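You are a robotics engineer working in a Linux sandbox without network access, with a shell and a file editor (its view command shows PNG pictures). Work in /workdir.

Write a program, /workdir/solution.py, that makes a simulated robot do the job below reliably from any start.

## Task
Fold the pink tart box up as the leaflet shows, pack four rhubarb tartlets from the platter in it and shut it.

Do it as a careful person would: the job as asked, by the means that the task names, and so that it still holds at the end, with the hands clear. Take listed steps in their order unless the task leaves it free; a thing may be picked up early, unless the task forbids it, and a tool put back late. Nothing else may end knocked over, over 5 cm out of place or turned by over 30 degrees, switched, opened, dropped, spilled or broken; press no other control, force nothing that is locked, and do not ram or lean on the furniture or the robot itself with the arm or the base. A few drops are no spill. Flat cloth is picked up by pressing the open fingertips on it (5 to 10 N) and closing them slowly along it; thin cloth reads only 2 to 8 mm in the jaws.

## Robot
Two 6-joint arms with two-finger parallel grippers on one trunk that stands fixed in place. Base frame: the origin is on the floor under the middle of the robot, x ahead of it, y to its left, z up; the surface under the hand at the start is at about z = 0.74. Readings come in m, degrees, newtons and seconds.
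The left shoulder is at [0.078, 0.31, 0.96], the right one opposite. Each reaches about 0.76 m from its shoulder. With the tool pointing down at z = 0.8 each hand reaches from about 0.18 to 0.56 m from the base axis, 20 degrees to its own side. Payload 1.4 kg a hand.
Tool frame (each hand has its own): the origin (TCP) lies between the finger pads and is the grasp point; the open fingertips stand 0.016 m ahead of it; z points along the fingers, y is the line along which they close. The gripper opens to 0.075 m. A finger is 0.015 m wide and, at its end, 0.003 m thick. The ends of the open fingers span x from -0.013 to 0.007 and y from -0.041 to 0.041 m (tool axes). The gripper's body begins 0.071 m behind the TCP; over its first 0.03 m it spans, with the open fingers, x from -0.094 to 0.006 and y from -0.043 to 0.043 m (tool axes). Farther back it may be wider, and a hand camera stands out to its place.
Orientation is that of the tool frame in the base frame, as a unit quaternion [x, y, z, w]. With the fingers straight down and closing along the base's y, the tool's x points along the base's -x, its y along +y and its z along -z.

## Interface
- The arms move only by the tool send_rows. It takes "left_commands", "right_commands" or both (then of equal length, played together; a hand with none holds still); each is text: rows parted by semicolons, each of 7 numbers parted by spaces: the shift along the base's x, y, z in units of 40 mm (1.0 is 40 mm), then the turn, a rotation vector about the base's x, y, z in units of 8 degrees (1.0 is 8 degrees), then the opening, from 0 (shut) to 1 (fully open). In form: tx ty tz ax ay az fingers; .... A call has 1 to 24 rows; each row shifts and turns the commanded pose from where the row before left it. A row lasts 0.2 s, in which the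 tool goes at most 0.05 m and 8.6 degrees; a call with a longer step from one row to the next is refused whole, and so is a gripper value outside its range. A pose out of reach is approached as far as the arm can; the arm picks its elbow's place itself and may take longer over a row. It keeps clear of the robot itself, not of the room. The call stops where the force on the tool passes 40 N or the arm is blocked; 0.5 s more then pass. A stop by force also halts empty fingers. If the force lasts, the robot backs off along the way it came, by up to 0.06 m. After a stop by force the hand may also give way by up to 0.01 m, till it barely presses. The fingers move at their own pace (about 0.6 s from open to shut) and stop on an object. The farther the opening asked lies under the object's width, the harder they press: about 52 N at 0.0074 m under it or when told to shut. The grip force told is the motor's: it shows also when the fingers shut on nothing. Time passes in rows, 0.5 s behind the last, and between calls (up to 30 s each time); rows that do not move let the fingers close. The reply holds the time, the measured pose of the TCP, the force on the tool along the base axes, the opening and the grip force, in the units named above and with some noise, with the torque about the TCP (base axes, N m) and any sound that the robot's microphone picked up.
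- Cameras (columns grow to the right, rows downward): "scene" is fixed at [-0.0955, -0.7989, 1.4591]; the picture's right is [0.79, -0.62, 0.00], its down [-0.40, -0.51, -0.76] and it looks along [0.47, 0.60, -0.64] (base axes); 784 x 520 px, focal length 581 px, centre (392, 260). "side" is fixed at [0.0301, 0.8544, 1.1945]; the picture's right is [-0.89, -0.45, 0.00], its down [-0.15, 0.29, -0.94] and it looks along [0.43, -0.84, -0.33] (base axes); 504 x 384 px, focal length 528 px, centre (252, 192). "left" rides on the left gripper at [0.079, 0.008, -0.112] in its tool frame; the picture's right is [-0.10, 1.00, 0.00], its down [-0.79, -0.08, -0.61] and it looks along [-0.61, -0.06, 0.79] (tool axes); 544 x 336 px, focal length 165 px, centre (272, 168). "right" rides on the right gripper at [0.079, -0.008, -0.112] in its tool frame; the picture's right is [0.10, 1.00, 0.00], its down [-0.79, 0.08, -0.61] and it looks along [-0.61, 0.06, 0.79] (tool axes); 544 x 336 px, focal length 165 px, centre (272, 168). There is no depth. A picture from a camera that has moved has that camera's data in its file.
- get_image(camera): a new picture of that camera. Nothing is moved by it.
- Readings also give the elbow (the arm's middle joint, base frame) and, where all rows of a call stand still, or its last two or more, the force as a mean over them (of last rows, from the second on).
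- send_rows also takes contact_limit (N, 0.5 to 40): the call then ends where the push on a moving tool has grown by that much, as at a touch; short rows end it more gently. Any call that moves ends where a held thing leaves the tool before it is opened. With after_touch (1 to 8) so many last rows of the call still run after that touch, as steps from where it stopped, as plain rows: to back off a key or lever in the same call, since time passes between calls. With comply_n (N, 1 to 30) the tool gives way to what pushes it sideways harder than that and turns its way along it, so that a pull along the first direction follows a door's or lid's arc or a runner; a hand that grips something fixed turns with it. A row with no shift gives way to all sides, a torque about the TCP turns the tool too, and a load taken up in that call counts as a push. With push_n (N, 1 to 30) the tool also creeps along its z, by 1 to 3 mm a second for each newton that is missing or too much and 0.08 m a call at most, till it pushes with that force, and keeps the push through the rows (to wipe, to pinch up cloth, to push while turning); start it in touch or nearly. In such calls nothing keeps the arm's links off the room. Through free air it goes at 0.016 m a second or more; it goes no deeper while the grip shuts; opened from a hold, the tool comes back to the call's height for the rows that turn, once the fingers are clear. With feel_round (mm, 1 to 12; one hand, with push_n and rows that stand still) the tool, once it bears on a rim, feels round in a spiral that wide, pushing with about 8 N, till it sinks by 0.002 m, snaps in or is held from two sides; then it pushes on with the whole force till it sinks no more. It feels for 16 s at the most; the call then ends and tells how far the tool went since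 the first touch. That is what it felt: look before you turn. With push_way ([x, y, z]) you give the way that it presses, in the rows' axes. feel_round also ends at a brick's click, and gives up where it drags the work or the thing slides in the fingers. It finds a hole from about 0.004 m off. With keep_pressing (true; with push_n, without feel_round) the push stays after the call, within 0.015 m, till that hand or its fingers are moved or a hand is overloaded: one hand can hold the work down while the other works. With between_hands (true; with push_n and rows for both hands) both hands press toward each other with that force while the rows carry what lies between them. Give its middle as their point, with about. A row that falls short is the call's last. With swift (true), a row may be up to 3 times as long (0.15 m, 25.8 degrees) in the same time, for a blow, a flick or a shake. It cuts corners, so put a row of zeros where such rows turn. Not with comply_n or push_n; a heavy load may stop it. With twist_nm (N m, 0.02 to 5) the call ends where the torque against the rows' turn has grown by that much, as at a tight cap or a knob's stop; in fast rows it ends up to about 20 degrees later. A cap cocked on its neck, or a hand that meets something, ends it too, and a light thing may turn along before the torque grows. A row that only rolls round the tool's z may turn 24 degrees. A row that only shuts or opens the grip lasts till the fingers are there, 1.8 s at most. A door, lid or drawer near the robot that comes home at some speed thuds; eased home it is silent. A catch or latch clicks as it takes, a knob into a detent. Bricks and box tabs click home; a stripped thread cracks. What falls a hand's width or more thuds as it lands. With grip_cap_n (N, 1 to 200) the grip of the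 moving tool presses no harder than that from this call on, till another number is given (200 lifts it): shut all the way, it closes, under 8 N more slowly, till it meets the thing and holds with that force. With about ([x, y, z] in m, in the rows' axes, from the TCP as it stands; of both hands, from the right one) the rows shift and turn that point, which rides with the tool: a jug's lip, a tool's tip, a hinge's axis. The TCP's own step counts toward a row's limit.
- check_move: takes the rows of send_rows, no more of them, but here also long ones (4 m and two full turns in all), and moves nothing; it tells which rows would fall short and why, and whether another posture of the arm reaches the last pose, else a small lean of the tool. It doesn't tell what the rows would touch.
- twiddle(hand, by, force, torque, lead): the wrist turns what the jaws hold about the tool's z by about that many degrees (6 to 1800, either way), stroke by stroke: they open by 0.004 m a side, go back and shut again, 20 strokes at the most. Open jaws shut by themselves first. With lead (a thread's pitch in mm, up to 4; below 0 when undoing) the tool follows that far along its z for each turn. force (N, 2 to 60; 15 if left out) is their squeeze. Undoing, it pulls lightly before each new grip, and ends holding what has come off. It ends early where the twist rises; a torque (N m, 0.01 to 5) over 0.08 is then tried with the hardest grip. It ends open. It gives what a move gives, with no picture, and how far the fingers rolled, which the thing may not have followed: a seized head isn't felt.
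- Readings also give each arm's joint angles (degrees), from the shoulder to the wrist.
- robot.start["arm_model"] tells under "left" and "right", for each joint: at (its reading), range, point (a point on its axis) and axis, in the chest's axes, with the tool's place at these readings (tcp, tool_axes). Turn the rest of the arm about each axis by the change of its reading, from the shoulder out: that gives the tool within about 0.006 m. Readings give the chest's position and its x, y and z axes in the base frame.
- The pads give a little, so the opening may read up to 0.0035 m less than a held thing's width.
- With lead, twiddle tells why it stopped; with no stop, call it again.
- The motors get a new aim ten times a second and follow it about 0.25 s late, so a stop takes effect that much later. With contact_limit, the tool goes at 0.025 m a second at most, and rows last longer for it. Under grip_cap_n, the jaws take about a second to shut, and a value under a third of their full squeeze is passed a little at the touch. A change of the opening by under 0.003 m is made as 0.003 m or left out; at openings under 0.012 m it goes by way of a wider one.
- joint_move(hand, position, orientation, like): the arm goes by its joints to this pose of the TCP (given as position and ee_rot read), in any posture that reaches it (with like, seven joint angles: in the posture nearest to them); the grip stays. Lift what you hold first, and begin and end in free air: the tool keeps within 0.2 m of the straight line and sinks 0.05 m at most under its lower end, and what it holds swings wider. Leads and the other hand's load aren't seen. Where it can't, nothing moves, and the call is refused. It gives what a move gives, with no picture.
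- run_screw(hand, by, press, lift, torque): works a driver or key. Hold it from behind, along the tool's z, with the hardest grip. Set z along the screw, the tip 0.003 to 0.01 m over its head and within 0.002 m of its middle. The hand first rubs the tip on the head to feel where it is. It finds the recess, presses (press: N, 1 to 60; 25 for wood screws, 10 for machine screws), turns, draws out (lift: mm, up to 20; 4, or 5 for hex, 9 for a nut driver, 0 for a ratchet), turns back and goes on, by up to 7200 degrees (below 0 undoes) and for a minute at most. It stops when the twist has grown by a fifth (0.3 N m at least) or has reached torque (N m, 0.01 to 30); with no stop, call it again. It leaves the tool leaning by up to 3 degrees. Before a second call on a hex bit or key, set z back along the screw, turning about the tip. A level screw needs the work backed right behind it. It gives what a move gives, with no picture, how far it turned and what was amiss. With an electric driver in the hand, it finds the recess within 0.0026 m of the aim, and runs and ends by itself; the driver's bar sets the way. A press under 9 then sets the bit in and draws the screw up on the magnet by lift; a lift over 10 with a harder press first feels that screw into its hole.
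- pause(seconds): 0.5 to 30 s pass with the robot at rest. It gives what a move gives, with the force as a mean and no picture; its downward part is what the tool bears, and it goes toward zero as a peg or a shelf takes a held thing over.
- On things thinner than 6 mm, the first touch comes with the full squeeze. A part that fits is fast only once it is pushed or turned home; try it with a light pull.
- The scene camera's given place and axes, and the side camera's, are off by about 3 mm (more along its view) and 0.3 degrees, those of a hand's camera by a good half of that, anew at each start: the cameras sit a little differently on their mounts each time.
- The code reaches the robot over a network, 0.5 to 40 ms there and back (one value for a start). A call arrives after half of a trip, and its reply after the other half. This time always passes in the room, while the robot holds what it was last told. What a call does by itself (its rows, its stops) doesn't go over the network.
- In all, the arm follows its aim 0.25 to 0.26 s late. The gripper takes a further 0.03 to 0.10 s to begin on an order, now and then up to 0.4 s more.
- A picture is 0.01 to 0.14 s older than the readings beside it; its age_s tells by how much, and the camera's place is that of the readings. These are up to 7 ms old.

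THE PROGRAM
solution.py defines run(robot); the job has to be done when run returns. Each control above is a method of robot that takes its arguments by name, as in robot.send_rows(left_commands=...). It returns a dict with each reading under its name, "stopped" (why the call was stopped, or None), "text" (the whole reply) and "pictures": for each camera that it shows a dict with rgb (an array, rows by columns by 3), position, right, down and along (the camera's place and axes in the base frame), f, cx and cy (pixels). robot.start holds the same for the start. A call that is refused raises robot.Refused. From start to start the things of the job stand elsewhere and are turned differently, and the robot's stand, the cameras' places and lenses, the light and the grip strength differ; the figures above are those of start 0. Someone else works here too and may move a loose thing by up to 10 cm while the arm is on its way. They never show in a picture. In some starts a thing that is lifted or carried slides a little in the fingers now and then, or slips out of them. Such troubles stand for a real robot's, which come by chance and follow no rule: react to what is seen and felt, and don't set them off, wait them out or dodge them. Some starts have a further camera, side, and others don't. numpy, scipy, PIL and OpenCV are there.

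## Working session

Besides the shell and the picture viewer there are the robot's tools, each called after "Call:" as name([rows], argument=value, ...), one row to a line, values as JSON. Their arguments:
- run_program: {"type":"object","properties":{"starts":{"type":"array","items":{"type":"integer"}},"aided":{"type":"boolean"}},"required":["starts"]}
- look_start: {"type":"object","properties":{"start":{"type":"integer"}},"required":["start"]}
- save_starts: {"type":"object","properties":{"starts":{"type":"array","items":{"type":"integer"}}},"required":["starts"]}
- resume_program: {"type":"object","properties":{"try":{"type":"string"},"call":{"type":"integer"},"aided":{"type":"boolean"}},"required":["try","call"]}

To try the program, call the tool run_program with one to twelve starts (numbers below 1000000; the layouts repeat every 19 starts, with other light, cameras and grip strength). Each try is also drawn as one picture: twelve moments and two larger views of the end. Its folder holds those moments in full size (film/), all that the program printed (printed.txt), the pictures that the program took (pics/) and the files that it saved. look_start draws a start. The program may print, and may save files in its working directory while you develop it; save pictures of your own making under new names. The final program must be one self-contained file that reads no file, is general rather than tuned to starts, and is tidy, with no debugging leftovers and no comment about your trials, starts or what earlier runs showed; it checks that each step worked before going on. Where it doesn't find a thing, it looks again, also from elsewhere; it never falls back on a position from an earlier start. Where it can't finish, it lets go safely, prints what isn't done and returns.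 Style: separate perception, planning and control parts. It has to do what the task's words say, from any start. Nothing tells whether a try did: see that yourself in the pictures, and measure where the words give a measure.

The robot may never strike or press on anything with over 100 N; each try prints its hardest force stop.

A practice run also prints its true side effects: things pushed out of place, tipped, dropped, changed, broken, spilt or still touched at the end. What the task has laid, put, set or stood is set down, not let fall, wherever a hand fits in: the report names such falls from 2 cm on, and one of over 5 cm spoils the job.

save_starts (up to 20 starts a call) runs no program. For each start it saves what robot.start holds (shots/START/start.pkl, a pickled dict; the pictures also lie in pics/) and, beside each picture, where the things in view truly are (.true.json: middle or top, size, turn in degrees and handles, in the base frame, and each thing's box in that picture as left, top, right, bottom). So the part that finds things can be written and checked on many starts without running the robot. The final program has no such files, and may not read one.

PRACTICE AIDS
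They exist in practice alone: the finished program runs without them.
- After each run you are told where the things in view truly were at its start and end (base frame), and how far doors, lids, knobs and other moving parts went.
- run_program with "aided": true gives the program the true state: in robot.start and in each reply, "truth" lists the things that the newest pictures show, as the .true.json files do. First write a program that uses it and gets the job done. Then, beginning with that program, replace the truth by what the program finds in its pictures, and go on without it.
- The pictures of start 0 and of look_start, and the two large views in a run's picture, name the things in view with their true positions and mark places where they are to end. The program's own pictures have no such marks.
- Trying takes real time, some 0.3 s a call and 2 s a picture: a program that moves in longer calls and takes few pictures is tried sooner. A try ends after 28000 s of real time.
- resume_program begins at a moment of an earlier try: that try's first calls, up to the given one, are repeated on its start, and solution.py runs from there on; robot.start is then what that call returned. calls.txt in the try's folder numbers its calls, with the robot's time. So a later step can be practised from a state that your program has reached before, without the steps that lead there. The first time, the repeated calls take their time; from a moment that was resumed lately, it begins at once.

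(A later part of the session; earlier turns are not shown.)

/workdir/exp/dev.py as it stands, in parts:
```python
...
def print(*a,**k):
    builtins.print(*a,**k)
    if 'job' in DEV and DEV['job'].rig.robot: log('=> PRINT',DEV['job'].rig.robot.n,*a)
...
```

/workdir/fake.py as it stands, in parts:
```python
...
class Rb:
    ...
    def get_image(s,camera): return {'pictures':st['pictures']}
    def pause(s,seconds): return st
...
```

Call:
resume_program(try="095_start67", call=549)

```text
start 67: the program ran to its end; ended at 1001 s after 3 calls; force stops 0; side effects: tartlet is still touched; picture: runs/098_start67/film.png
truly, at the start (base frame, m): pink tart box middle [0.483, -0.306, 0.741], turned 156.0 degrees; rhubarb tartlet middle [0.597, 0.004, 0.76], turned -177.0 degrees; pink tart box inside top [0.482, -0.307, 0.743], turned 156.0 degrees; rhubarb tartlet middle [0.65, 0.082, 0.76], turned -103.0 degrees; rhubarb tartlet middle [0.577, 0.132, 0.76], turned -140.0 degrees; rhubarb tartlet middle [0.524, 0.054, 0.76], turned 146.0 degrees; pink tart box right front ear middle [0.428, -0.153, 0.741], turned to -0.0 degrees (shut 90.0, open 0.0); pink tart box right side middle [0.381, -0.26, 0.741], turned to 0.0 degrees (shut 90.0, open 0.0); pink tart box right back ear middle [0.334, -0.367, 0.741], turned to 0.0 degrees (shut 90.0, open 0.0); pink tart box front wall middle [0.53, -0.199, 0.741], turned to -0.0 degrees (shut 90.0, open 0.0); pink tart box wall top middle [0.542, -0.173, 0.741], turned to -0.0 degrees (shut 90.0, open 0.0); platter middle [0.587, 0.068, 0.744], turned -34.0 degrees; pink tart box inner wall middle [0.553, -0.147, 0.741], turned to 0.0 degrees (shut 90.0, open 0.0); pink tart box back wall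 middle [0.436, -0.412, 0.741], turned to -0.0 degrees (shut 90.0, open 0.0); pink tart box right lid wing middle [0.296, -0.476, 0.741], turned to 0.0 degrees (shut 90.0, open 0.0); pink tart box left front ear middle [0.632, -0.243, 0.741], turned to -0.0 degrees (shut 90.0, open 0.0)
truly, at the end (base frame, m): pink tart box middle [0.352, -0.164, 0.741], turned -167.0 degrees; rhubarb tartlet middle [0.403, -0.197, 0.755], turned -109.0 degrees; pink tart box inside top [0.352, -0.165, 0.743], turned -167.0 degrees; rhubarb tartlet middle [0.524, 0.054, 0.76], turned 146.0 degrees; rhubarb tartlet middle [0.577, 0.132, 0.76], turned -140.0 degrees; rhubarb tartlet middle [0.598, 0.004, 0.76], turned -178.0 degrees; platter middle [0.587, 0.068, 0.744], turned -34.0 degrees; pink tart box right lid wing middle [0.315, -0.37, 0.84], turned to 91.4 degrees (shut 90.0, open 0.0); pink tart box lid flap middle [0.412, -0.427, 0.893], turned to 59.9 degrees (shut 90.0, open 0.0); pink tart box lid middle [0.397, -0.361, 0.822], turned to -0.6 degrees (shut 90.0, open 0.0); pink tart box left front ear middle [0.388, -0.065, 0.767], turned to 89.6 degrees (shut 90.0, open 0.0); pink tart box left side middle [0.436, -0.144, 0.767], turned to 89.0 degrees (shut 90.0, open 0.0); pink tart box left lid wing middle [0.473, -0.334, 0.84], turned to 94.1 degrees (shut 90.0, open 0.0); pink tart box right back ear middle [0.314, -0.262, 0.767], turned to 91.2 degrees (shut 90.0, open 0.0); pink tart box front wall middle [0.331, -0.074, 0.767], turned to 89.4 degrees (shut 90.0, open 0.0); pink tart box inner wall middle [0.333, -0.081, 0.767], turned to 91.9 degrees (shut 90.0, open 0.0)
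truly, parts that move: pink tart box right front ear turns from 90 (shut) to 0 (open) degrees: -0 at the start, -0 to -0 on the way, -0 at the end; pink tart box right side turns from 90 (shut) to 0 (open) degrees: 0 at the start, 0 to 0 on the way, 0 at the end; pink tart box right back ear turns from 90 (shut) to 0 (open) degrees: 0 at the start, 0 to 91.2 on the way, 91.2 at the end; pink tart box front wall turns from 90 (shut) to 0 (open) degrees: -0 at the start, -0 to 89.4 on the way, 89.4 at the end; pink tart box wall top turns from 90 (shut) to 0 (open) degrees: -0 at the start, -0 to -0 on the way, -0 at the end; pink tart box inner wall turns from 90 (shut) to 0 (open) degrees: 0 at the start, 0 to 91.9 on the way, 91.9 at the end; pink tart box back wall turns from 90 (shut) to 0 (open) degrees: -0 at the start, -0 to 36.5 on the way, 36.5 at the end; pink tart box right lid wing turns from 90 (shut) to 0 (open) degrees: 0 at the start, 0 to 91.4 on the way, 91.4 at the end
999.9 stopped in row 4 (left hand): the held thing left the tool; the commanded pose is now the measured one [0.5904, 0.006, 0.7772] [2.4, -1.0, -0.8] 0.045 5.6 None
1001.4 None [0.5905, 0.0071, 0.7762] [1.1, -0.3, -0.2] 0.0452 4.9 None
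```

```bash
cd /workdir
cat > solution.py <<'E'
def show(r):
    if 'time_s' in r: print(r['time_s'], r['stopped'], r['left_position'], r['left_ee_rot'], r['left_ft_force'], r['left_gripper_width'], r['left_grasp_force'], r.get('heard'))
def run(robot):
    show(robot.start)
    show(robot.pause(seconds=1))
    show(robot.get_image(camera='left'))
E
```

```text
(no output)
```

Call:
resume_program(try="095_start67", call=551)

```text
start 67: the program ran to its end; ended at 1002 s after 2 calls; force stops 0; side effects: tartlet broken; tartlet is still touched; picture: runs/099_start67/film.png
truly, at the start (base frame, m): pink tart box middle [0.483, -0.306, 0.741], turned 156.0 degrees; rhubarb tartlet middle [0.597, 0.004, 0.76], turned -177.0 degrees; pink tart box inside top [0.482, -0.307, 0.743], turned 156.0 degrees; rhubarb tartlet middle [0.65, 0.082, 0.76], turned -103.0 degrees; rhubarb tartlet middle [0.577, 0.132, 0.76], turned -140.0 degrees; rhubarb tartlet middle [0.524, 0.054, 0.76], turned 146.0 degrees; pink tart box right front ear middle [0.428, -0.153, 0.741], turned to -0.0 degrees (shut 90.0, open 0.0); pink tart box right side middle [0.381, -0.26, 0.741], turned to 0.0 degrees (shut 90.0, open 0.0); pink tart box right back ear middle [0.334, -0.367, 0.741], turned to 0.0 degrees (shut 90.0, open 0.0); pink tart box front wall middle [0.53, -0.199, 0.741], turned to -0.0 degrees (shut 90.0, open 0.0); pink tart box wall top middle [0.542, -0.173, 0.741], turned to -0.0 degrees (shut 90.0, open 0.0); platter middle [0.587, 0.068, 0.744], turned -34.0 degrees; pink tart box inner wall middle [0.553, -0.147, 0.741], turned to 0.0 degrees (shut 90.0, open 0.0); pink tart box back wall middle [0.436, -0.412, 0.741], turned to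 -0.0 degrees (shut 90.0, open 0.0); pink tart box right lid wing middle [0.296, -0.476, 0.741], turned to 0.0 degrees (shut 90.0, open 0.0); pink tart box left front ear middle [0.632, -0.243, 0.741], turned to -0.0 degrees (shut 90.0, open 0.0)
truly, at the end (base frame, m): pink tart box middle [0.352, -0.164, 0.741], turned -167.0 degrees; rhubarb tartlet middle [0.403, -0.197, 0.755], turned -109.0 degrees; pink tart box inside top [0.352, -0.165, 0.743], turned -167.0 degrees; rhubarb tartlet middle [0.524, 0.054, 0.76], turned 146.0 degrees; rhubarb tartlet middle [0.577, 0.132, 0.76], turned -140.0 degrees; rhubarb tartlet middle [0.597, 0.004, 0.76], turned -178.0 degrees; platter middle [0.587, 0.068, 0.744], turned -34.0 degrees; pink tart box right lid wing middle [0.315, -0.37, 0.84], turned to 91.4 degrees (shut 90.0, open 0.0); pink tart box lid flap middle [0.412, -0.427, 0.893], turned to 59.9 degrees (shut 90.0, open 0.0); pink tart box lid middle [0.397, -0.361, 0.822], turned to -0.6 degrees (shut 90.0, open 0.0); pink tart box left front ear middle [0.388, -0.065, 0.767], turned to 89.6 degrees (shut 90.0, open 0.0); pink tart box left side middle [0.436, -0.144, 0.767], turned to 89.0 degrees (shut 90.0, open 0.0); pink tart box left lid wing middle [0.473, -0.334, 0.84], turned to 94.1 degrees (shut 90.0, open 0.0); pink tart box right back ear middle [0.314, -0.262, 0.767], turned to 91.2 degrees (shut 90.0, open 0.0); pink tart box front wall middle [0.331, -0.074, 0.767], turned to 89.4 degrees (shut 90.0, open 0.0); pink tart box inner wall middle [0.333, -0.081, 0.767], turned to 91.9 degrees (shut 90.0, open 0.0)
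truly, parts that move: pink tart box right front ear turns from 90 (shut) to 0 (open) degrees: -0 at the start, -0 to -0 on the way, -0 at the end; pink tart box right side turns from 90 (shut) to 0 (open) degrees: 0 at the start, 0 to 0 on the way, 0 at the end; pink tart box right back ear turns from 90 (shut) to 0 (open) degrees: 0 at the start, 0 to 91.2 on the way, 91.2 at the end; pink tart box front wall turns from 90 (shut) to 0 (open) degrees: -0 at the start, -0 to 89.4 on the way, 89.4 at the end; pink tart box wall top turns from 90 (shut) to 0 (open) degrees: -0 at the start, -0 to -0 on the way, -0 at the end; pink tart box inner wall turns from 90 (shut) to 0 (open) degrees: 0 at the start, 0 to 91.9 on the way, 91.9 at the end; pink tart box back wall turns from 90 (shut) to 0 (open) degrees: -0 at the start, -0 to 36.5 on the way, 36.5 at the end; pink tart box right lid wing turns from 90 (shut) to 0 (open) degrees: 0 at the start, 0 to 91.4 on the way, 91.4 at the end
1000.8 None [0.5898, 0.0067, 0.7757] [0.478, 0.82, -0.16, 0.27] [5.5, -1.6, 1.6] 0.0458 1.3 None
1002.3 None [0.5897, 0.0066, 0.7755] [0.479, 0.82, -0.16, 0.271] [5.3, -2.4, -0.2] 0.0458 1.0 None
```

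```bash
cd /workdir; cat > solution.py <<'E'
def run(robot):
    def go(w, n=1, move='0 0 0', **k):
        r = robot.send_rows(left_commands=';'.join([move + ' 0 0 0 %.5f' % (w/75)]*n), **k)
        return '%s%.1f/%.1f' % ('!' if r['stopped'] else '', r['left_gripper_width']*1e3, r['left_grasp_force'])
    go(75, 4)
    for w, cap in [(52,3),(51,3),(50,3),(49,3),(49,3),(48,3),(48,3),(48,3),(47.5,3),(47.5,3),(47,3),(47,3),(47,2),(47,2),(47,1.5),(47,1),(46,2),(46,1.5)]:
        print(w, cap, go(w, 1, grip_cap_n=cap), go(w), go(w), go(w, 2), go(65, 2))
E
```

```text
(no output)
```

Call:
resume_program(try="095_start67", call=549)

```text
start 67: the program ran to its end; ended at 1093 s after 91 calls; force stops 0; side effects: tartlet broken; picture: runs/100_start67/film.png
truly, at the start (base frame, m): pink tart box middle [0.483, -0.306, 0.741], turned 156.0 degrees; rhubarb tartlet middle [0.597, 0.004, 0.76], turned -177.0 degrees; pink tart box inside top [0.482, -0.307, 0.743], turned 156.0 degrees; rhubarb tartlet middle [0.65, 0.082, 0.76], turned -103.0 degrees; rhubarb tartlet middle [0.577, 0.132, 0.76], turned -140.0 degrees; rhubarb tartlet middle [0.524, 0.054, 0.76], turned 146.0 degrees; pink tart box right front ear middle [0.428, -0.153, 0.741], turned to -0.0 degrees (shut 90.0, open 0.0); pink tart box right side middle [0.381, -0.26, 0.741], turned to 0.0 degrees (shut 90.0, open 0.0); pink tart box right back ear middle [0.334, -0.367, 0.741], turned to 0.0 degrees (shut 90.0, open 0.0); pink tart box front wall middle [0.53, -0.199, 0.741], turned to -0.0 degrees (shut 90.0, open 0.0); pink tart box wall top middle [0.542, -0.173, 0.741], turned to -0.0 degrees (shut 90.0, open 0.0); platter middle [0.587, 0.068, 0.744], turned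 -34.0 degrees; pink tart box inner wall middle [0.553, -0.147, 0.741], turned to 0.0 degrees (shut 90.0, open 0.0); pink tart box back wall middle [0.436, -0.412, 0.741], turned to -0.0 degrees (shut 90.0, open 0.0); pink tart box right lid wing middle [0.296, -0.476, 0.741], turned to 0.0 degrees (shut 90.0, open 0.0); pink tart box left front ear middle [0.632, -0.243, 0.741], turned to -0.0 degrees (shut 90.0, open 0.0)
truly, at the end (base frame, m): pink tart box middle [0.352, -0.164, 0.741], turned -167.0 degrees; rhubarb tartlet middle [0.403, -0.197, 0.755], turned -109.0 degrees; pink tart box inside top [0.352, -0.165, 0.743], turned -167.0 degrees; rhubarb tartlet middle [0.524, 0.054, 0.76], turned 146.0 degrees; rhubarb tartlet middle [0.577, 0.132, 0.76], turned -140.0 degrees; rhubarb tartlet middle [0.598, 0.003, 0.76], turned -179.0 degrees; platter middle [0.587, 0.068, 0.744], turned -34.0 degrees; pink tart box right lid wing middle [0.315, -0.37, 0.84], turned to 91.4 degrees (shut 90.0, open 0.0); pink tart box lid flap middle [0.412, -0.427, 0.893], turned to 59.9 degrees (shut 90.0, open 0.0); pink tart box lid middle [0.397, -0.361, 0.822], turned to -0.6 degrees (shut 90.0, open 0.0); pink tart box left front ear middle [0.388, -0.065, 0.767], turned to 89.6 degrees (shut 90.0, open 0.0); pink tart box left side middle [0.436, -0.144, 0.767], turned to 89.0 degrees (shut 90.0, open 0.0); pink tart box left lid wing middle [0.473, -0.334, 0.84], turned to 94.1 degrees (shut 90.0, open 0.0); pink tart box right back ear middle [0.314, -0.262, 0.767], turned to 91.2 degrees (shut 90.0, open 0.0); pink tart box front wall middle [0.331, -0.074, 0.767], turned to 89.4 degrees (shut 90.0, open 0.0); pink tart box inner wall middle [0.333, -0.081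, 0.767], turned to 91.9 degrees (shut 90.0, open 0.0)
truly, parts that move: pink tart box right front ear turns from 90 (shut) to 0 (open) degrees: -0 at the start, -0 to -0 on the way, -0 at the end; pink tart box right side turns from 90 (shut) to 0 (open) degrees: 0 at the start, 0 to 0 on the way, 0 at the end; pink tart box right back ear turns from 90 (shut) to 0 (open) degrees: 0 at the start, 0 to 91.2 on the way, 91.2 at the end; pink tart box front wall turns from 90 (shut) to 0 (open) degrees: -0 at the start, -0 to 89.4 on the way, 89.4 at the end; pink tart box wall top turns from 90 (shut) to 0 (open) degrees: -0 at the start, -0 to -0 on the way, -0 at the end; pink tart box inner wall turns from 90 (shut) to 0 (open) degrees: 0 at the start, 0 to 91.9 on the way, 91.9 at the end; pink tart box back wall turns from 90 (shut) to 0 (open) degrees: -0 at the start, -0 to 36.5 on the way, 36.5 at the end; pink tart box right lid wing turns from 90 (shut) to 0 (open) degrees: 0 at the start, 0 to 91.4 on the way, 91.4 at the end
52 3 52.5/11.4 !49.4/2.0 44.5/6.7 52.5/1.1 65.5/0.0
51 3 !42.9/10.0 51.2/1.1 51.2/1.3 51.2/0.8 65.0/0.0
50 3 !48.6/1.9 48.6/1.3 48.6/2.0 48.6/2.4 64.5/0.1
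49 3 49.9/12.7 !48.1/2.1 48.1/2.1 48.1/1.9 65.0/0.1
49 3 49.1/4.6 !48.6/1.8 48.6/2.1 48.6/1.9 64.5/0.0
48 3 48.9/5.4 !48.1/2.0 48.1/2.0 48.1/1.9 65.0/0.1
48 3 48.9/4.4 !48.1/1.1 48.6/1.4 48.4/1.3 65.5/0.0
48 3 48.1/7.8 !46.8/1.5 46.8/2.3 46.8/2.0 64.7/0.0
47.5 3 47.3/11.8 !47.6/2.7 47.8/0.0 48.9/2.0 64.5/0.0
47.5 3 47.6/9.7 !46.0/1.9 46.0/1.7 46.0/1.8 65.0/0.0
47 3 47.6/12.6 !45.5/2.1 45.5/2.4 45.5/2.5 64.5/0.1
47 3 46.0/12.3 !47.3/0.1 46.8/1.3 46.8/1.5 65.0/0.1
47 2 47.3/11.5 !45.5/2.1 45.5/2.1 45.5/2.5 65.5/0.1
47 2 !46.0/2.1 46.0/1.7 45.8/1.6 45.8/1.5 64.7/0.1
47 1.5 48.1/0.9 !47.3/0.9 47.3/1.1 47.3/1.0 65.3/0.1
47 1 49.4/0.8 49.4/0.6 49.4/0.4 49.4/0.3 65.5/0.1
46 2 46.3/4.2 !45.8/1.7 46.0/2.1 46.0/2.0 65.0/0.0
46 1.5 47.3/0.8 !44.7/2.5 44.5/2.5 44.5/3.0 64.5/0.0
```

```bash
cd /workdir; cat > solution.py <<'E'
def run(robot):
    def go(ws, move='0 0 0', **k):
        r = robot.send_rows(left_commands=';'.join(move + ' 0 0 0 %.5f' % (w/75) for w in ws), **k)
        return '%s%.1f/%.1f' % ('!' if r['stopped'] else '', r['left_gripper_width']*1e3, r['left_grasp_force'])
    go([75]*4, grip_cap_n=200)
    for w in [52, 51, 50, 50, 49, 49, 48.5, 48.5, 48, 48, 48]:
        print(w, go([w+9.6]), go([w+6.4]), go([w+3.2]), go([w]), go([w]), go([w]*2), go([65]*2))
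    for w in [50, 49, 48.5, 48.5, 48, 48]:
        print(w, go([w+9.6, w+6.4, w+3.2, w, w]), go([w]), go([w]*2), go([65]*2))
E
```

```text
(no output)
```

Call:
resume_program(try="095_start67", call=549)

```text
start 67: the program ran to its end; ended at 1102 s after 102 calls; force stops 0; side effects: none; picture: runs/101_start67/film.png
truly, at the start (base frame, m): pink tart box middle [0.483, -0.306, 0.741], turned 156.0 degrees; rhubarb tartlet middle [0.597, 0.004, 0.76], turned -177.0 degrees; pink tart box inside top [0.482, -0.307, 0.743], turned 156.0 degrees; rhubarb tartlet middle [0.65, 0.082, 0.76], turned -103.0 degrees; rhubarb tartlet middle [0.577, 0.132, 0.76], turned -140.0 degrees; rhubarb tartlet middle [0.524, 0.054, 0.76], turned 146.0 degrees; pink tart box right front ear middle [0.428, -0.153, 0.741], turned to -0.0 degrees (shut 90.0, open 0.0); pink tart box right side middle [0.381, -0.26, 0.741], turned to 0.0 degrees (shut 90.0, open 0.0); pink tart box right back ear middle [0.334, -0.367, 0.741], turned to 0.0 degrees (shut 90.0, open 0.0); pink tart box front wall middle [0.53, -0.199, 0.741], turned to -0.0 degrees (shut 90.0, open 0.0); pink tart box wall top middle [0.542, -0.173, 0.741], turned to -0.0 degrees (shut 90.0, open 0.0); platter middle [0.587, 0.068, 0.744], turned -34.0 degrees; pink tart box inner wall middle [0.553, -0.147, 0.741], turned to 0.0 degrees (shut 90.0, open 0.0); pink tart box back wall middle [0.436, -0.412, 0.741], turned to -0.0 degrees (shut 90.0, open 0.0); pink tart box right lid wing middle [0.296, -0.476, 0.741], turned to 0.0 degrees (shut 90.0, open 0.0); pink tart box left front ear middle [0.632, -0.243, 0.741], turned to -0.0 degrees (shut 90.0, open 0.0)
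truly, at the end (base frame, m): pink tart box middle [0.352, -0.164, 0.741], turned -167.0 degrees; rhubarb tartlet middle [0.403, -0.197, 0.755], turned -109.0 degrees; pink tart box inside top [0.352, -0.165, 0.743], turned -167.0 degrees; rhubarb tartlet middle [0.524, 0.054, 0.76], turned 146.0 degrees; rhubarb tartlet middle [0.577, 0.132, 0.76], turned -140.0 degrees; rhubarb tartlet middle [0.598, 0.003, 0.76], turned -179.0 degrees; platter middle [0.587, 0.068, 0.744], turned -34.0 degrees; pink tart box right lid wing middle [0.315, -0.37, 0.84], turned to 91.4 degrees (shut 90.0, open 0.0); pink tart box lid flap middle [0.412, -0.427, 0.893], turned to 59.9 degrees (shut 90.0, open 0.0); pink tart box lid middle [0.397, -0.361, 0.822], turned to -0.6 degrees (shut 90.0, open 0.0); pink tart box left front ear middle [0.388, -0.065, 0.767], turned to 89.6 degrees (shut 90.0, open 0.0); pink tart box left side middle [0.436, -0.144, 0.767], turned to 89.0 degrees (shut 90.0, open 0.0); pink tart box left lid wing middle [0.473, -0.334, 0.84], turned to 94.1 degrees (shut 90.0, open 0.0); pink tart box right back ear middle [0.314, -0.262, 0.767], turned to 91.2 degrees (shut 90.0, open 0.0); pink tart box front wall middle [0.331, -0.074, 0.767], turned to 89.4 degrees (shut 90.0, open 0.0); pink tart box inner wall middle [0.333, -0.081, 0.767], turned to 91.9 degrees (shut 90.0, open 0.0)
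truly, parts that move: pink tart box right front ear turns from 90 (shut) to 0 (open) degrees: -0 at the start, -0 to -0 on the way, -0 at the end; pink tart box right side turns from 90 (shut) to 0 (open) degrees: 0 at the start, 0 to 0 on the way, 0 at the end; pink tart box right back ear turns from 90 (shut) to 0 (open) degrees: 0 at the start, 0 to 91.2 on the way, 91.2 at the end; pink tart box front wall turns from 90 (shut) to 0 (open) degrees: -0 at the start, -0 to 89.4 on the way, 89.4 at the end; pink tart box wall top turns from 90 (shut) to 0 (open) degrees: -0 at the start, -0 to -0 on the way, -0 at the end; pink tart box inner wall turns from 90 (shut) to 0 (open) degrees: 0 at the start, 0 to 91.9 on the way, 91.9 at the end; pink tart box back wall turns from 90 (shut) to 0 (open) degrees: -0 at the start, -0 to 36.5 on the way, 36.5 at the end; pink tart box right lid wing turns from 90 (shut) to 0 (open) degrees: 0 at the start, 0 to 91.4 on the way, 91.4 at the end
52 61.9/0.2 58.0/0.1 55.1/0.0 !51.2/1.3 51.2/0.8 51.2/0.8 65.3/0.0
51 60.3/0.2 57.2/0.0 54.3/0.4 !50.4/1.5 50.4/1.6 50.4/1.3 65.5/0.0
50 59.5/0.1 56.4/0.0 !51.5/1.0 49.9/2.2 49.9/1.4 49.9/2.0 65.0/0.1
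50 59.8/0.2 55.9/0.1 !53.0/0.6 !49.4/1.3 49.4/2.3 49.4/1.3 65.5/0.3
49 58.5/0.1 55.4/0.1 !51.5/0.7 !48.9/1.9 48.9/2.3 48.9/2.6 65.0/0.0
49 59.0/0.0 54.9/0.2 !51.2/1.5 !48.6/1.6 48.6/2.5 48.6/2.7 64.5/0.1
48.5 58.5/0.0 54.6/0.6 !51.0/1.2 !48.4/2.3 48.4/2.7 48.4/2.4 65.3/0.0
48.5 58.2/0.0 55.4/0.0 !51.5/1.1 !47.8/2.8 48.1/2.6 48.1/2.5 65.0/0.1
48 58.0/0.0 54.1/0.6 !50.2/1.3 !47.8/3.2 47.8/3.4 47.8/2.6 64.7/0.0
48 57.7/0.0 55.1/0.1 !51.2/1.1 !47.6/2.8 47.8/3.5 47.8/2.6 64.7/0.0
48 57.7/0.0 54.9/0.0 !50.2/1.2 !47.6/3.3 47.6/3.0 47.6/3.1 64.5/0.0
50 !48.6/1.6 48.6/2.7 48.6/2.5 64.7/0.1
49 !47.3/3.1 47.6/3.2 47.6/3.8 65.5/0.0
48.5 !47.3/3.7 47.3/3.9 47.3/3.3 65.3/0.1
48.5 !47.6/2.4 47.6/3.0 47.6/2.7 64.7/0.0
48 !46.5/3.7 46.5/4.5 46.5/4.2 64.5/0.0
48 !46.8/2.8 46.8/3.7 46.8/3.5 65.0/0.1
```

```bash
cd /workdir
for s in 206 60 212 205; do echo "--- $s"; awk '/CK fold_lid/{p=1} /CK fold_back/{p=0} p' runs/095_start$s/trace.txt | cut -c1-150 | grep -v travel; done; sed -n '/def lift_back/,$p' src/h_folds.py
```

```text
--- 206
=> CK fold_lid 470 899
== 470 move_box 375,-44,-3
473 LOOK le 62 e-8,0,0 top88-5 F89+7 
474 seize l -88,-1,28 d-1,-1,1 w32.2 F-2,3,0 g0 b-8,0,0 
475 seize l -88,-1,28 d-1,-1,1 w2.2 F-1,3,2 g59 b-1,-1,0 
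476 move_box l -47,-46,27 d-4,0,-1 w1.9 F-2,4,3 g59 b34,-15,20 
477 let_go l -85,-1,94 d0,1,-4 w31.8 F0,-1,-2 g0 b-1,-1,0 
480 LOOK lescsi 86 e0,-2,0 top88-5 
=> 480 move_box b-1,-2,0
== 480 hold pin l0.6 415,-60,17
482 LOOK le 86 e-1,0,0 top88-5 
483 press l 20,38,14 d-2,0,2 w0.0 F0,1,1 g45 b-1,1,0 
483 press l 20,38,14 d0,0,0 w0.0 F0,1,1 g45 b-1,1,0 
484 press l 21,37,4 d0,-1,3 w0.0 F-1,0,2 g45 b-1,1,0 
485 press l 20,39,1 d-1,2,-3 w0.0 F1,-1,12 g45 b-1,1,0 
== 485 lift_back flap r0.4 416,-62,17
487 LOOK ri 85 e0,0,0 top88-5 flap60+4 NW92+4 
488 seize r -19,-327,27 d1,-2,2 w40.0 F-3,1,1 g0 b0,0,0 
489 seize r -17,-325,29 d2,0,3 w2.2 F-4,1,4 g58 b0,0,0 flap=66 
490 lift_back r -18,-124,230 d1,1,-1 w1.9 F-2,-3,-1 g59 b1,-1,1 flap=68 lid=13 
492 lift_back r -19,-289,125 d0,1,-1 w1.9 F-2,1,0 g59 b0,-1,0 lid=-0 
493 let_go r -68,-288,178 d1,-1,3 w50.3 F3,0,0 g0 b0,-1,0 flap=60 
496 LOOK riscsi 87 e0,-4,0 top88-5 NW92+6 
=> 496 lift_back flap r0.4 b-1,-3,0
== 496 raise_back grip r0.1 415,-59,17
498 LOOK ri 74 e4,-6,-1 top88-5 NW92+5 
499 push_lid r -55,-79,187 d1,-15,-4 w0.0 F-2,-4,1 g44 b2,-6,-2 lid=9 bk=90 
500 push_lid r -57,-284,41 d-1,-1,1 w0.0 F-1,1,1 g44 b2,-6,-2 lid=-0 
=> 500 raise_back grip r0.1 b2,-6,-2
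=> PRINT 500 raising the back wall: something is in the way of the lid
502 let_go r -116,-285,79 d0,-1,2 w31.8 F0,0,0 g0 b2,-6,-2 
504 let_go l 41,51,63 d-2,1,-5 w31.8 F0,-1,-2 g0 b2,-6,-2 
508 LOOK leriscsi 85 e0,-3,0 top88-5 
515 LOOK leriscsi 91 e0,-3,0 top88-5 
--- 60
=> CK fold_lid 372 717
== 372 hold pin l0.6 341,-169,11
374 LOOK le 83 e-1,0,0  
375 press l 21,38,17 d-1,-1,6 w0.0 F0,1,0 g39 b-1,1,0 
376 press l 20,40,10 d0,0,0 w0.0 F0,-1,0 g39 b-1,1,0 
377 press l 22,37,4 d1,-1,4 w0.0 F-3,4,2 g39 b0,0,0 
378 press l 22,38,1 d0,1,-3 w0.0 F0,-3,12 g39 b0,0,0 
== 378 lift_back flap r0.4 341,-172,11
380 LOOK ri 90 e2,0,0 NW92+4 
381 seize r -20,-324,25 d0,1,-1 w40.0 F0,0,1 g0 b2,-1,0 
382 seize r -20,-322,22 d-1,3,-4 w2.2 F-3,0,5 g55 b2,-1,0 flap=68 
383 lift_back r -20,-126,226 d-1,-1,-5 w2.0 F-3,-4,0 g55 b2,-2,1 lid=13 
385 lift_back r -22,-288,120 d-3,2,-5 w2.0 F-1,3,0 g55 b2,-3,0 lid=-0 
386 let_go r -67,-286,174 d1,1,-1 w49.5 F1,1,-2 g0 b2,-3,0 flap=61 
389 LOOK riscsi 88 e-1,-4,0 NW92+5 
=> 389 lift_back flap r0.4 b-2,-4,0
== 389 raise_back grip r0.2 343,-170,11
391 LOOK ri 79 e0,-4,0 NW92+5 
392 push_lid r -47,-78,194 d9,-15,4 w0.0 F2,-4,2 g42 b0,-4,0 lid=9 
393 push_lid r -55,-288,30 d1,0,-1 w0.0 F0,3,2 g42 b0,-4,0 lid=-0 
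=> 393 raise_back grip r0.2 b0,-4,0
=> PRINT 393 raising the back wall: something is in the way of the lid
395 let_go r -102,-306,73 d2,0,-2 w31.9 F0,0,-2 g0 b0,-4,0 
397 let_go l 39,56,59 d0,2,-8 w31.9 F1,-2,-2 g0 b0,-2,0 
401 LOOK leriscsi 89 e-1,-3,0 NW92+5 
408 LOOK leriscsi 94 e0,-3,0  
--- 212
=> CK fold_lid 425 808
== 425 move_box 364,-196,7
431 LOOK ri 77 e-4,-5,0 F89+6 
432 seize r -87,0,26 d0,0,-1 w31.5 F-2,0,0 g0 b-4,-4,0 
433 seize r -87,0,25 d0,0,-1 w2.1 F-2,0,1 g55 b0,-5,0 
434 move_box r -63,-1,25 d-9,-2,0 w2.1 F-4,-2,4 g55 b22,0,4 N=92 
435 let_go r -78,1,94 d0,0,-1 w32.1 F0,-1,-2 g0 b-2,-5,0 
438 LOOK riscsi 91 e0,-2,0  
=> 438 move_box b0,-2,0
== 438 move_box 391,-188,11
440 LOOK ri 77 e-6,-5,1 F89+7 
441 seize r -88,-1,25 d-1,-1,-1 w32.1 F-2,-1,1 g0 b-7,-4,1 
442 seize r -87,-1,25 d-1,-1,-1 w2.1 F-3,-1,0 g55 b-1,-5,0 
443 move_box r -67,88,25 d-2,-2,0 w2.1 F-1,-2,3 g55 b19,94,7 
444 let_go r -85,1,93 d0,0,-3 w32.1 F-1,1,-2 g0 b-1,-5,-1 
447 LOOK riscsi 95 e0,-1,0  
=> 447 move_box b0,-1,0
== 447 hold pin l0.6 399,-87,17
450 LOOK le 86 e3,1,0 N91+4 
451 press l 21,37,11 d-1,-2,0 w0.0 F-1,-1,0 g42 b3,0,0 
451 press l 21,37,11 d0,0,0 w0.0 F-1,-1,0 g42 b3,0,0 
452 press l 20,37,6 d-1,-2,6 w0.0 F1,1,6 g42 b3,0,0 
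453 press l 20,39,4 d-1,2,-2 w0.0 F1,-1,12 g43 b3,0,0 
== 453 lift_back flap r0.4 396,-89,17
455 LOOK ri 83 e2,1,0 flap62+4 N91+5 NW92+5 
456 seize r -21,-322,26 d-2,2,0 w40.1 F-2,0,1 g0 b2,0,0 
457 seize r -19,-322,27 d0,2,1 w2.1 F-4,1,3 g55 b1,-1,0 flap=71 
458 lift_back r -19,-125,227 d0,-1,-2 w2.1 F-2,-4,0 g55 b3,-1,1 lid=14 
460 lift_back r -22,-288,122 d-2,1,-3 w2.1 F-1,2,0 g55 b2,-2,0 flap=73 lid=-0 
461 let_go r -67,-284,177 d1,-1,2 w50.0 F3,0,0 g0 b2,-2,0 flap=62 
464 LOOK riscsi 85 e1,-3,-1 NW92+7 
=> 464 lift_back flap r0.4 b0,-3,-1
== 464 raise_back grip r0.1 399,-87,18
466 LOOK ri 79 e5,-6,-1 NW92+6 
467 push_lid r -54,-78,186 d2,-14,-4 w0.0 F-2,-4,1 g30 b2,-6,-2 lid=10 bk=90 
468 push_lid r -57,-283,41 d-1,0,-1 w0.0 F-1,1,2 g30 b2,-6,-2 lid=-0 
=> 468 raise_back grip r0.1 b2,-6,-2
=> PRINT 468 raising the back wall: something is in the way of the lid
470 let_go r -118,-282,78 d-1,1,1 w31.9 F2,0,-3 g0 b2,-6,-2 
472 let_go l 38,52,65 d-1,0,-6 w31.9 F0,0,-2 g0 b3,-4,-2 
476 LOOK leriscsi 87 e2,-2,-1 NW92+4 
483 LOOK leriscsi 93 e2,-2,-1  
--- 205
=> CK fold_lid 411 844
== 411 move_box 349,-95,2
416 LOOK ri 78 e-5,-6,0 F89+5 
417 seize r -87,-2,25 d0,-2,-1 w31.7 F-2,-2,0 g0 b-5,-5,0 
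418 seize r -86,-1,25 d0,-1,-1 w2.2 F-2,-1,0 g54 b2,-5,-1 
419 move_box r -40,-45,25 d1,0,-1 w2.2 F-1,0,-2 g54 b47,-34,9 
420 let_go r -88,-2,93 d0,-2,-2 w32.0 F0,0,-2 g0 b1,-5,0 
423 LOOK riscsi 90 e1,-3,0  
=> 423 move_box b0,-3,0
== 423 hold pin l0.6 402,-122,12
426 LOOK le 72 e3,0,1 N89+4 
427 press l 22,35,14 d-1,-3,2 w0.0 F1,-1,1 g41 b3,-1,1 
427 press l 22,35,14 d0,0,0 w0.0 F1,-1,1 g41 b3,-1,1 
428 press l 22,37,6 d-1,-1,6 w0.0 F-2,2,1 g41 b3,-1,1 
429 press l 21,39,4 d-1,2,-2 w0.0 F-2,2,14 g42 b3,-1,1 
== 429 lift_back flap r0.4 400,-125,11
431 LOOK ri 66 e0,-3,0 NW94+4 
432 seize r -20,-324,26 d-1,0,0 w40.0 F-2,1,1 g0 b0,-3,0 
433 seize r -19,-323,27 d0,1,1 w2.2 F-4,1,1 g54 b0,-4,0 flap=70 
434 lift_back r -20,-126,228 d-1,-2,-2 w2.2 F-2,-4,0 g54 b0,-4,-1 lid=15 
436 lift_back r -22,-289,122 d-3,0,-3 w2.2 F-2,2,0 g53 b0,-4,-1 lid=2 
437 let_go r -68,-283,174 d0,1,0 w50.0 F2,-1,0 g0 b0,-4,-1 flap=63 
440 LOOK riscsi 85 e1,-4,0 NW94+6 
=> 440 lift_back flap r0.4 b0,-4,0
== 440 raise_back grip r0.1 402,-122,11
442 LOOK ri 78 e1,-6,-1 NW94+6 
443 push_lid r -53,-78,186 d3,-14,-4 w0.0 F-2,-5,0 g26 b0,-7,-1 flap=55 lid=12 
445 push_lid r -56,-266,84 d0,2,0 w0.0 F-1,1,2 g26 b0,-7,-1 lid=3 
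446 let_go r -119,-263,116 d-3,5,-4 w0.0 F2,-2,0 g26 b0,-7,-1 
449 LOOK riscsi 86 e1,-4,-1 NW94+4 
=> 449 raise_back grip r0.1 b0,-4,-1 flap=55 lid=3
450 let_off l 19,34,6 d0,-2,2 w0.0 F-1,2,7 g42 b0,-4,-1 
451 let_off l 20,35,73 d0,-1,-6 w0.0 F1,-1,-1 g42 b0,-4,-1 
    def lift_back(self, stroke):
        """Lift the lid by its flap till the fingers can get under it."""
        rig, hand = self.rig, self.begin(stroke, 0.04)
        way = self.tracker.box @ stroke.tools
        self.seize(hand, way[1])
        self.tracker.doubt("back")
        rig.glide(hand, way[2:-3], step=0.025)
        rig.wait(SET_TIME)
        rig.glide(hand, way[-3:-1], step=0.025, rest=1)
        self.let_go(hand, 0.05)
        self.see(hand, {"back": 22, "lid": 0, "flap": self.tracker.angles["flap"]})

    def push_lid(self, hand, stroke, start, end):
        """Follow the lid over a part of its way, and go back if it jams."""
        tools = [self.tracker.box @ lid_pose(stroke, a) for a in np.linspace(start, end, 2 + int(abs(end - start) / 5))]
        self.rig.glide(hand, tools, step=0.02, rest=1)
        if end > start and hand.lag(tools[-1]) > 0.015:
            self.rig.glide(hand, tools[np.argmin([hand.lag(tool) for tool in tools[1:]])::-1], step=0.02)
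            self.tracker.doubt("back", "lid")
            raise Stuck("something is in the way of the lid")
        self.tracker.expect_creases(lid_angles(end), 3)

    def raise_back(self, stroke):
        """Push the back wall upright and let its crease set."""
        hand = self.begin(stroke, 0.0)
        self.push_lid(hand, stroke, slope_of("lid", self.tracker.angles) - 3, LID_UP)
        self.rig.wait(SET_TIME)
        self.push_lid(hand, stroke, LID_UP, 35)
        self.let_go(hand, 0.0)
        self.see(hand, {"back": 40, "lid": 4})

    def shut_lid(self, stroke):
        """One hand brings the lid over and then backs the box; the other tucks the flap in."""
        tracker = self.tracker
        strokes = self.planner.choose(tuck_step(tracker.angles), tracker.box)
        if not strokes:
            raise Stuck("no hand reaches the flap")
        pusher = self.begin(stroke, 0.0)
        self.push_lid(pusher, stroke, slope_of("lid", tracker.angles) - 3, LID_HANDED)
        self.release()
        pusher.holding = stroke
        self.tuck(*strokes)

    def tuck(self, stroke, backstop):
        """Take over the lid, fold its flap in behind the front wall and press it down."""
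        rig, tracker, hand = self.rig, self.tracker, self.begin(stroke)
        other = rig.other(hand)
        rig.glide(hand, tracker.box @ stroke.way[:2], push=-0.7 * Z, rest=1)
        tracker.expect_creases(lid_angles(TUCK[0][0]), 2)
        hand.holding = stroke
        self.let_go(other, 0.0)
        self.hold(backstop)
        box, hand.holding = tracker.box, None
        tracker.doubt("lid", "flap")
        pushes = [(0, 1), (0, 1), (1, 1), (2, 1), (3, 1), (3, 2), (3, 2), (0, 3), (0, 3), (0, 4)]
        for tool, width, (inward, down) in zip(box @ stroke.way[2:-1], stroke.widths[2:-1], pushes):
            rig.glide(hand, tool, [width], -inward * box[:3, 1] - down * Z, step=0.005, degrees=4, rest=1)
        self.let_off(hand)
        rig.grip(hand, 0.0)
        rig.glide(hand, box @ stroke.way[-1], push=-2 * Z, rest=1)
        self.let_off(hand)
        self.let_go(other, 0.0)
        self.see(hand, {"back": 90, "lid": 89, "flap": 90})
```

```bash
cd /workdir; sed -n '/^def pin_strokes/,/^def /p' src/e_plan2.py; sed -n '/^LID_UP/,/^TART_GRIP/p' src/e_plan2.py; grep -n 'LID_UP' src/*.py | head -3
```

```text
def pin_strokes(spots, push, yaws, leans):
    """The shut fingertips hold card down on the table."""
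    strokes = []
    for side, spot, yaw, lean in itertools.product(SIDES, spots, yaws, leans):
        rotation = leaning(yaw, lean)
        down = tool_at(rotation, (*spot, CARD / 2), fingertip(rotation))
        strokes.append(Stroke(side, 0.004 * lean, kind="pin").through([shifted(down, 0.075 * Z), down], 0, [0, push]))
    return strokes


def ear_seat(wall, degrees, angles):
LID_UP, LID_HANDED = 104, 150


def lid_angles(degrees):
    """The back wall rises first, then the lid goes over; 180 degrees is shut."""
    back = np.interp(degrees, (0, 25, LID_UP), (0, 25, 90))
    return {"back": back, "lid": degrees - back}


def lid_frame(degrees):
    return panel_frames(lid_angles(degrees))["lid"]


def tray_holds(angles):
    """Holds that leave the lid room to go past upright. A grip on the front wall would loosen its tabs."""
    sides = [stroke for wall in ("near", "far") for stroke in hold_strokes(wall, 88, (0.05, 0.072))]
    pins = pin_strokes([(0.025, 0.042), (-0.025, 0.042)], TRAY_PUSH, range(-135, 1, 15), (0, 12, 22))
    for stroke in pins:
        stroke.cost += 0.5
    return clear_of_card(sides + pins, {**angles, **lid_angles(LID_UP + 10)}, 0.008, first=-1)


# Angles of the back wall and the lid while the hand on the flap lifts both.
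BACK_LIFT = [(0, 0), (8, 8), (20, 12), (36, 12), (52, 12), (66, 12), (46, 6), (26, 0)]


def back_step(angles):
    """Lift the lid by its flap, which bends the back wall up."""
    strokes = hinge_grips("flap", (15, 30, 45), (0, -0.04))
    for stroke in strokes:
        grip = face_pose(stroke, angles["flap"] + 5)
        tools = [panel_frames({"back": back, "lid": lid})["lid"] @ grip for back, lid in BACK_LIFT]
        stroke.through([backed(tools[0], 0.06), *tools, backed(tools[-1], 0.06)], 0.04)
    return Step(angles, strokes, tray_holds(angles))


def lid_pose(stroke, degrees):
    """The shut fingers touch the outside of the lid, and slide toward its hinge as it goes down."""
    lid, over = lid_frame(degrees), np.interp(degrees, (LID_UP, LID_HANDED), (0, 1))
    lean = np.interp(degrees, (70, LID_HANDED), (stroke.lean, 35))
    rotation = leaning(stroke.yaw + 35 * over, lean) @ turn_deg(Z, stroke.roll)
    tool = tool_at(rotation, apply(lid, (0.03 * over - 0.056, 0.07 * over + 0.03 - FLAP_Y, -CARD / 2)))
    centres, radii = gripper_centres(inverse(lid) @ tool, 0.0), GRIPPER[:, 3]
    beside = np.maximum(PANELS["lid"].outside_by(centres), 0)
    above = beside < radii
    depth = (centres[above, 2] + np.sqrt(radii[above] ** 2 - beside[above] ** 2)).max() + CARD / 2
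    return shifted(tool, -depth * lid[:3, 2])


def lid_step(angles, degrees=LID_HANDED):
    """Push the back wall upright and the lid on over the box."""
    strokes, start = [], slope_of("lid", angles) - 3
    for yaw, lean, roll in itertools.product((-20, 0, 20, 40), (50, 60, 70), (70, 90)):
        stroke = Stroke("right", abs(yaw - 10) / 100 + abs(lean - 60) / 100, NAMES, yaw=yaw, lean=lean, roll=roll)
        tools = [lid_pose(stroke, a) for a in np.linspace(start, degrees, 8)]
        strokes.append(stroke.through([backed(tools[0], 0.06), *tools], 0.0))
    if degrees <= LID_UP:
        return Step(angles, strokes, tray_holds(angles))
    return Step(angles, strokes, clear_of_card(stop_strokes("left", -0.045, 1), {**angles, **lid_angles(degrees + 5)}))


def stop_strokes(side, x, end):
    """The shut fingertips stand against the front wall (end 1) or the back wall (end -1)."""
    strokes = []
    for yaw, lean, roll in itertools.product((45, 65, 90), (25, 40, 55), (0, 30, 60, 90)):
        tool = tool_at(leaning(-end * yaw, lean) @ turn_deg(Z, -end * roll), (x, end * END_Y, 0.033))
        centres = gripper_centres(tool, 0.0)
        beyond = END_Y + CARD / 2 - (end * centres[:, 1] - GRIPPER[:, 3])[centres[:, 2] < WALL].min()
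        tool = shifted(tool, end * beyond * Y)
        strokes.append(Stroke(side, abs(lean - 45) / 100, ["front", "back"], kind="stop").through(
            [shifted(tool, (0, end * 0.065, 0.04)), shifted(tool, end * 0.012 * Y), tool], 0.0))
    return strokes


# One fingertip keeps the lid down while the other folds the flap in behind the front wall:
# degrees of the lid's way and of the flap, and how far from its hinge the flap is touched.
TUCK = [(160, 52, 0.033), (160, 72, 0.032), (160, 90, 0.031), (161, 107, 0.03),
        (166, 107, 0.028), (171, 105, 0.023)]


def tuck_step(angles):
    """Tuck the flap in and press the lid shut."""
    def point(degrees, flap=0, beyond=-0.028):
        frame = panel_frames({**lid_angles(degrees), "flap": flap})["flap"]
        return apply(frame, (0, -FLAP_Y - beyond, -CARD / 2))[1:] - (END_Y, 0)

    def spanning(degrees, tilt, width):
        return point(degrees), point(degrees) + width * heading(tilt)[:2]

    tips = [spanning(LID_HANDED, -20, FULL_OPEN), spanning(160, -20, FULL_OPEN), spanning(160, -6, FULL_OPEN),
            *[(point(at[0]), point(*at)) for at in TUCK],
            spanning(173, -20, 0.04), spanning(175, -11, 0.055), spanning(179, -11, 0.06),
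            spanning(180, -15, 0.001)]
    strokes = [stroke for stroke in hinge_grips("front", (15, 30), (0, -0.025)) if stroke.side == "left"]
    for stroke in strokes:
        stroke.way, stroke.widths = span_poses(stroke, tips)
        stroke.touches = NAMES
        stroke.through([backed(stroke.way[0], 0.04), *stroke.way], [FULL_OPEN, *stroke.widths])
    return Step({**angles, **lid_angles(160)}, strokes, stop_strokes("right", 0, -1))


# Places of the tartlets on the floor of the box, the back row first.
SPOTS = np.array([(x, y - 0.002, CARD / 2) for y in (-0.035, 0.035) for x in (0.035, -0.035)])
ON_SPOT = 0.015
LEANS = (0, 12, 24, 34, 44)
TART_GRIP, TART_OPENING, CARRY_HEIGHT = 0.0455, 0.065, 0.068
src/e_plan2.py:217:LID_UP, LID_HANDED = 104, 150
src/e_plan2.py:222:    back = np.interp(degrees, (0, 25, LID_UP), (0, 25, 90))
src/e_plan2.py:236:    return clear_of_card(sides + pins, {**angles, **lid_angles(LID_UP + 10)}, 0.008, first=-1)
```

```bash
cd /workdir; for f in runs/09[35]_*/trace.txt; do echo -n "${f:5:12} "; awk '/CK fold_lid/{p=1} /CK fold_back/{p=0} p' $f | grep -E '^== [0-9]+ hold|push_lid' | head -2 | tr '\n' ' ' | cut -c1-150; echo; done | grep -v '^$'
```

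```text
093_start47/ == 391 hold front l0.7 340,-150,9 413 push_lid r -52,-66,194 d4,-3,4 w0.0 F2,-2,1 g43 b0,-5,0 lid=13 bk=90  
093_start49/ == 417 hold front l0.7 369,-161,19 437 push_lid r -52,-70,199 d4,-6,8 w0.0 F2,-1,2 g27 b5,-4,1 lid=14 bk=90  
093_start56/ == 456 hold front l0.7 363,-67,17 477 push_lid r -54,-68,182 d2,-5,-8 w0.0 F-1,-2,0 g36 b4,-6,1 lid=15  
093_start57/ == 395 hold front l0.7 292,-152,14 == 422 hold near l0.4 377,-180,12 
093_start58/ == 417 hold front l0.6 301,-204,14 436 push_lid r -52,-68,195 d4,-5,5 w0.0 F1,-3,0 g44 b5,-3,1 lid=13 bk=90  
093_start60/ == 385 hold front l0.6 373,-147,6 405 push_lid r -54,-65,190 d1,-3,0 w0.0 F2,-1,1 g43 b4,-6,-1 lid=13  
093_start63/ == 448 hold front l0.7 340,-153,11 472 push_lid r -51,-66,195 d5,-4,5 w0.0 F2,-3,0 g29 b1,-4,0 lid=13 bk=90  
093_start64/ == 452 hold front l0.7 378,-127,23 472 push_lid r -53,-70,195 d3,-6,5 w0.0 F2,0,0 g40 b-1,-5,0 lid=13 bk=90  
093_start67/ == 457 hold front l0.7 365,-148,19 476 push_lid r -52,-68,200 d4,-4,10 w0.0 F2,-1,1 g43 b5,-4,0 lid=12 bk=90  
093_start69/ == 455 hold front l0.7 339,-164,12 474 push_lid r -54,-65,193 d2,-3,3 w0.0 F1,-3,1 g36 b6,0,0 lid=12  
093_start71/ == 407 hold front l0.7 379,-184,11 429 push_lid r -54,-67,197 d2,-4,6 w0.0 F1,-1,1 g37 b11,1,1 lid=12 bk=90  
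093_start74/ == 471 hold far l0.4 313,-221,12 491 push_lid r -54,-68,191 d2,-5,1 w0.0 F1,-2,0 g29 b-1,1,-1 lid=13 bk=90  
095_start205 == 423 hold pin l0.6 402,-122,12 443 push_lid r -53,-78,186 d3,-14,-4 w0.0 F-2,-5,0 g26 b0,-7,-1 flap=55 lid=12  
095_start206 == 480 hold pin l0.6 415,-60,17 499 push_lid r -55,-79,187 d1,-15,-4 w0.0 F-2,-4,1 g44 b2,-6,-2 lid=9 bk=90  
095_start212 == 447 hold pin l0.6 399,-87,17 467 push_lid r -54,-78,186 d2,-14,-4 w0.0 F-2,-4,1 g30 b2,-6,-2 lid=10 bk=90  
095_start213 == 430 hold pin l0.6 388,-192,11 452 push_lid r -52,-71,196 d4,-8,5 w0.0 F1,-3,2 g43 b-2,-3,0 flap=48 lid=12 bk=90  
095_start214 == 460 hold pin l0.6 393,-143,5 481 push_lid r -52,-69,192 d4,-6,2 w0.0 F2,-2,1 g37 b4,2,0 lid=12  
095_start217 == 431 hold pin l0.6 327,-215,6 453 push_lid r -52,-71,193 d4,-8,3 w0.0 F0,-3,0 g43 b3,-3,0 flap=52 lid=11 bk=90  
095_start60/ == 372 hold pin l0.6 341,-169,11 392 push_lid r -47,-78,194 d9,-15,4 w0.0 F2,-4,2 g42 b0,-4,0 lid=9  
095_start67/ == 493 hold far l0.4 349,-168,12 512 push_lid r -54,-65,193 d2,-2,3 w0.0 F1,-2,1 g42 b4,1,0 lid=11  
```

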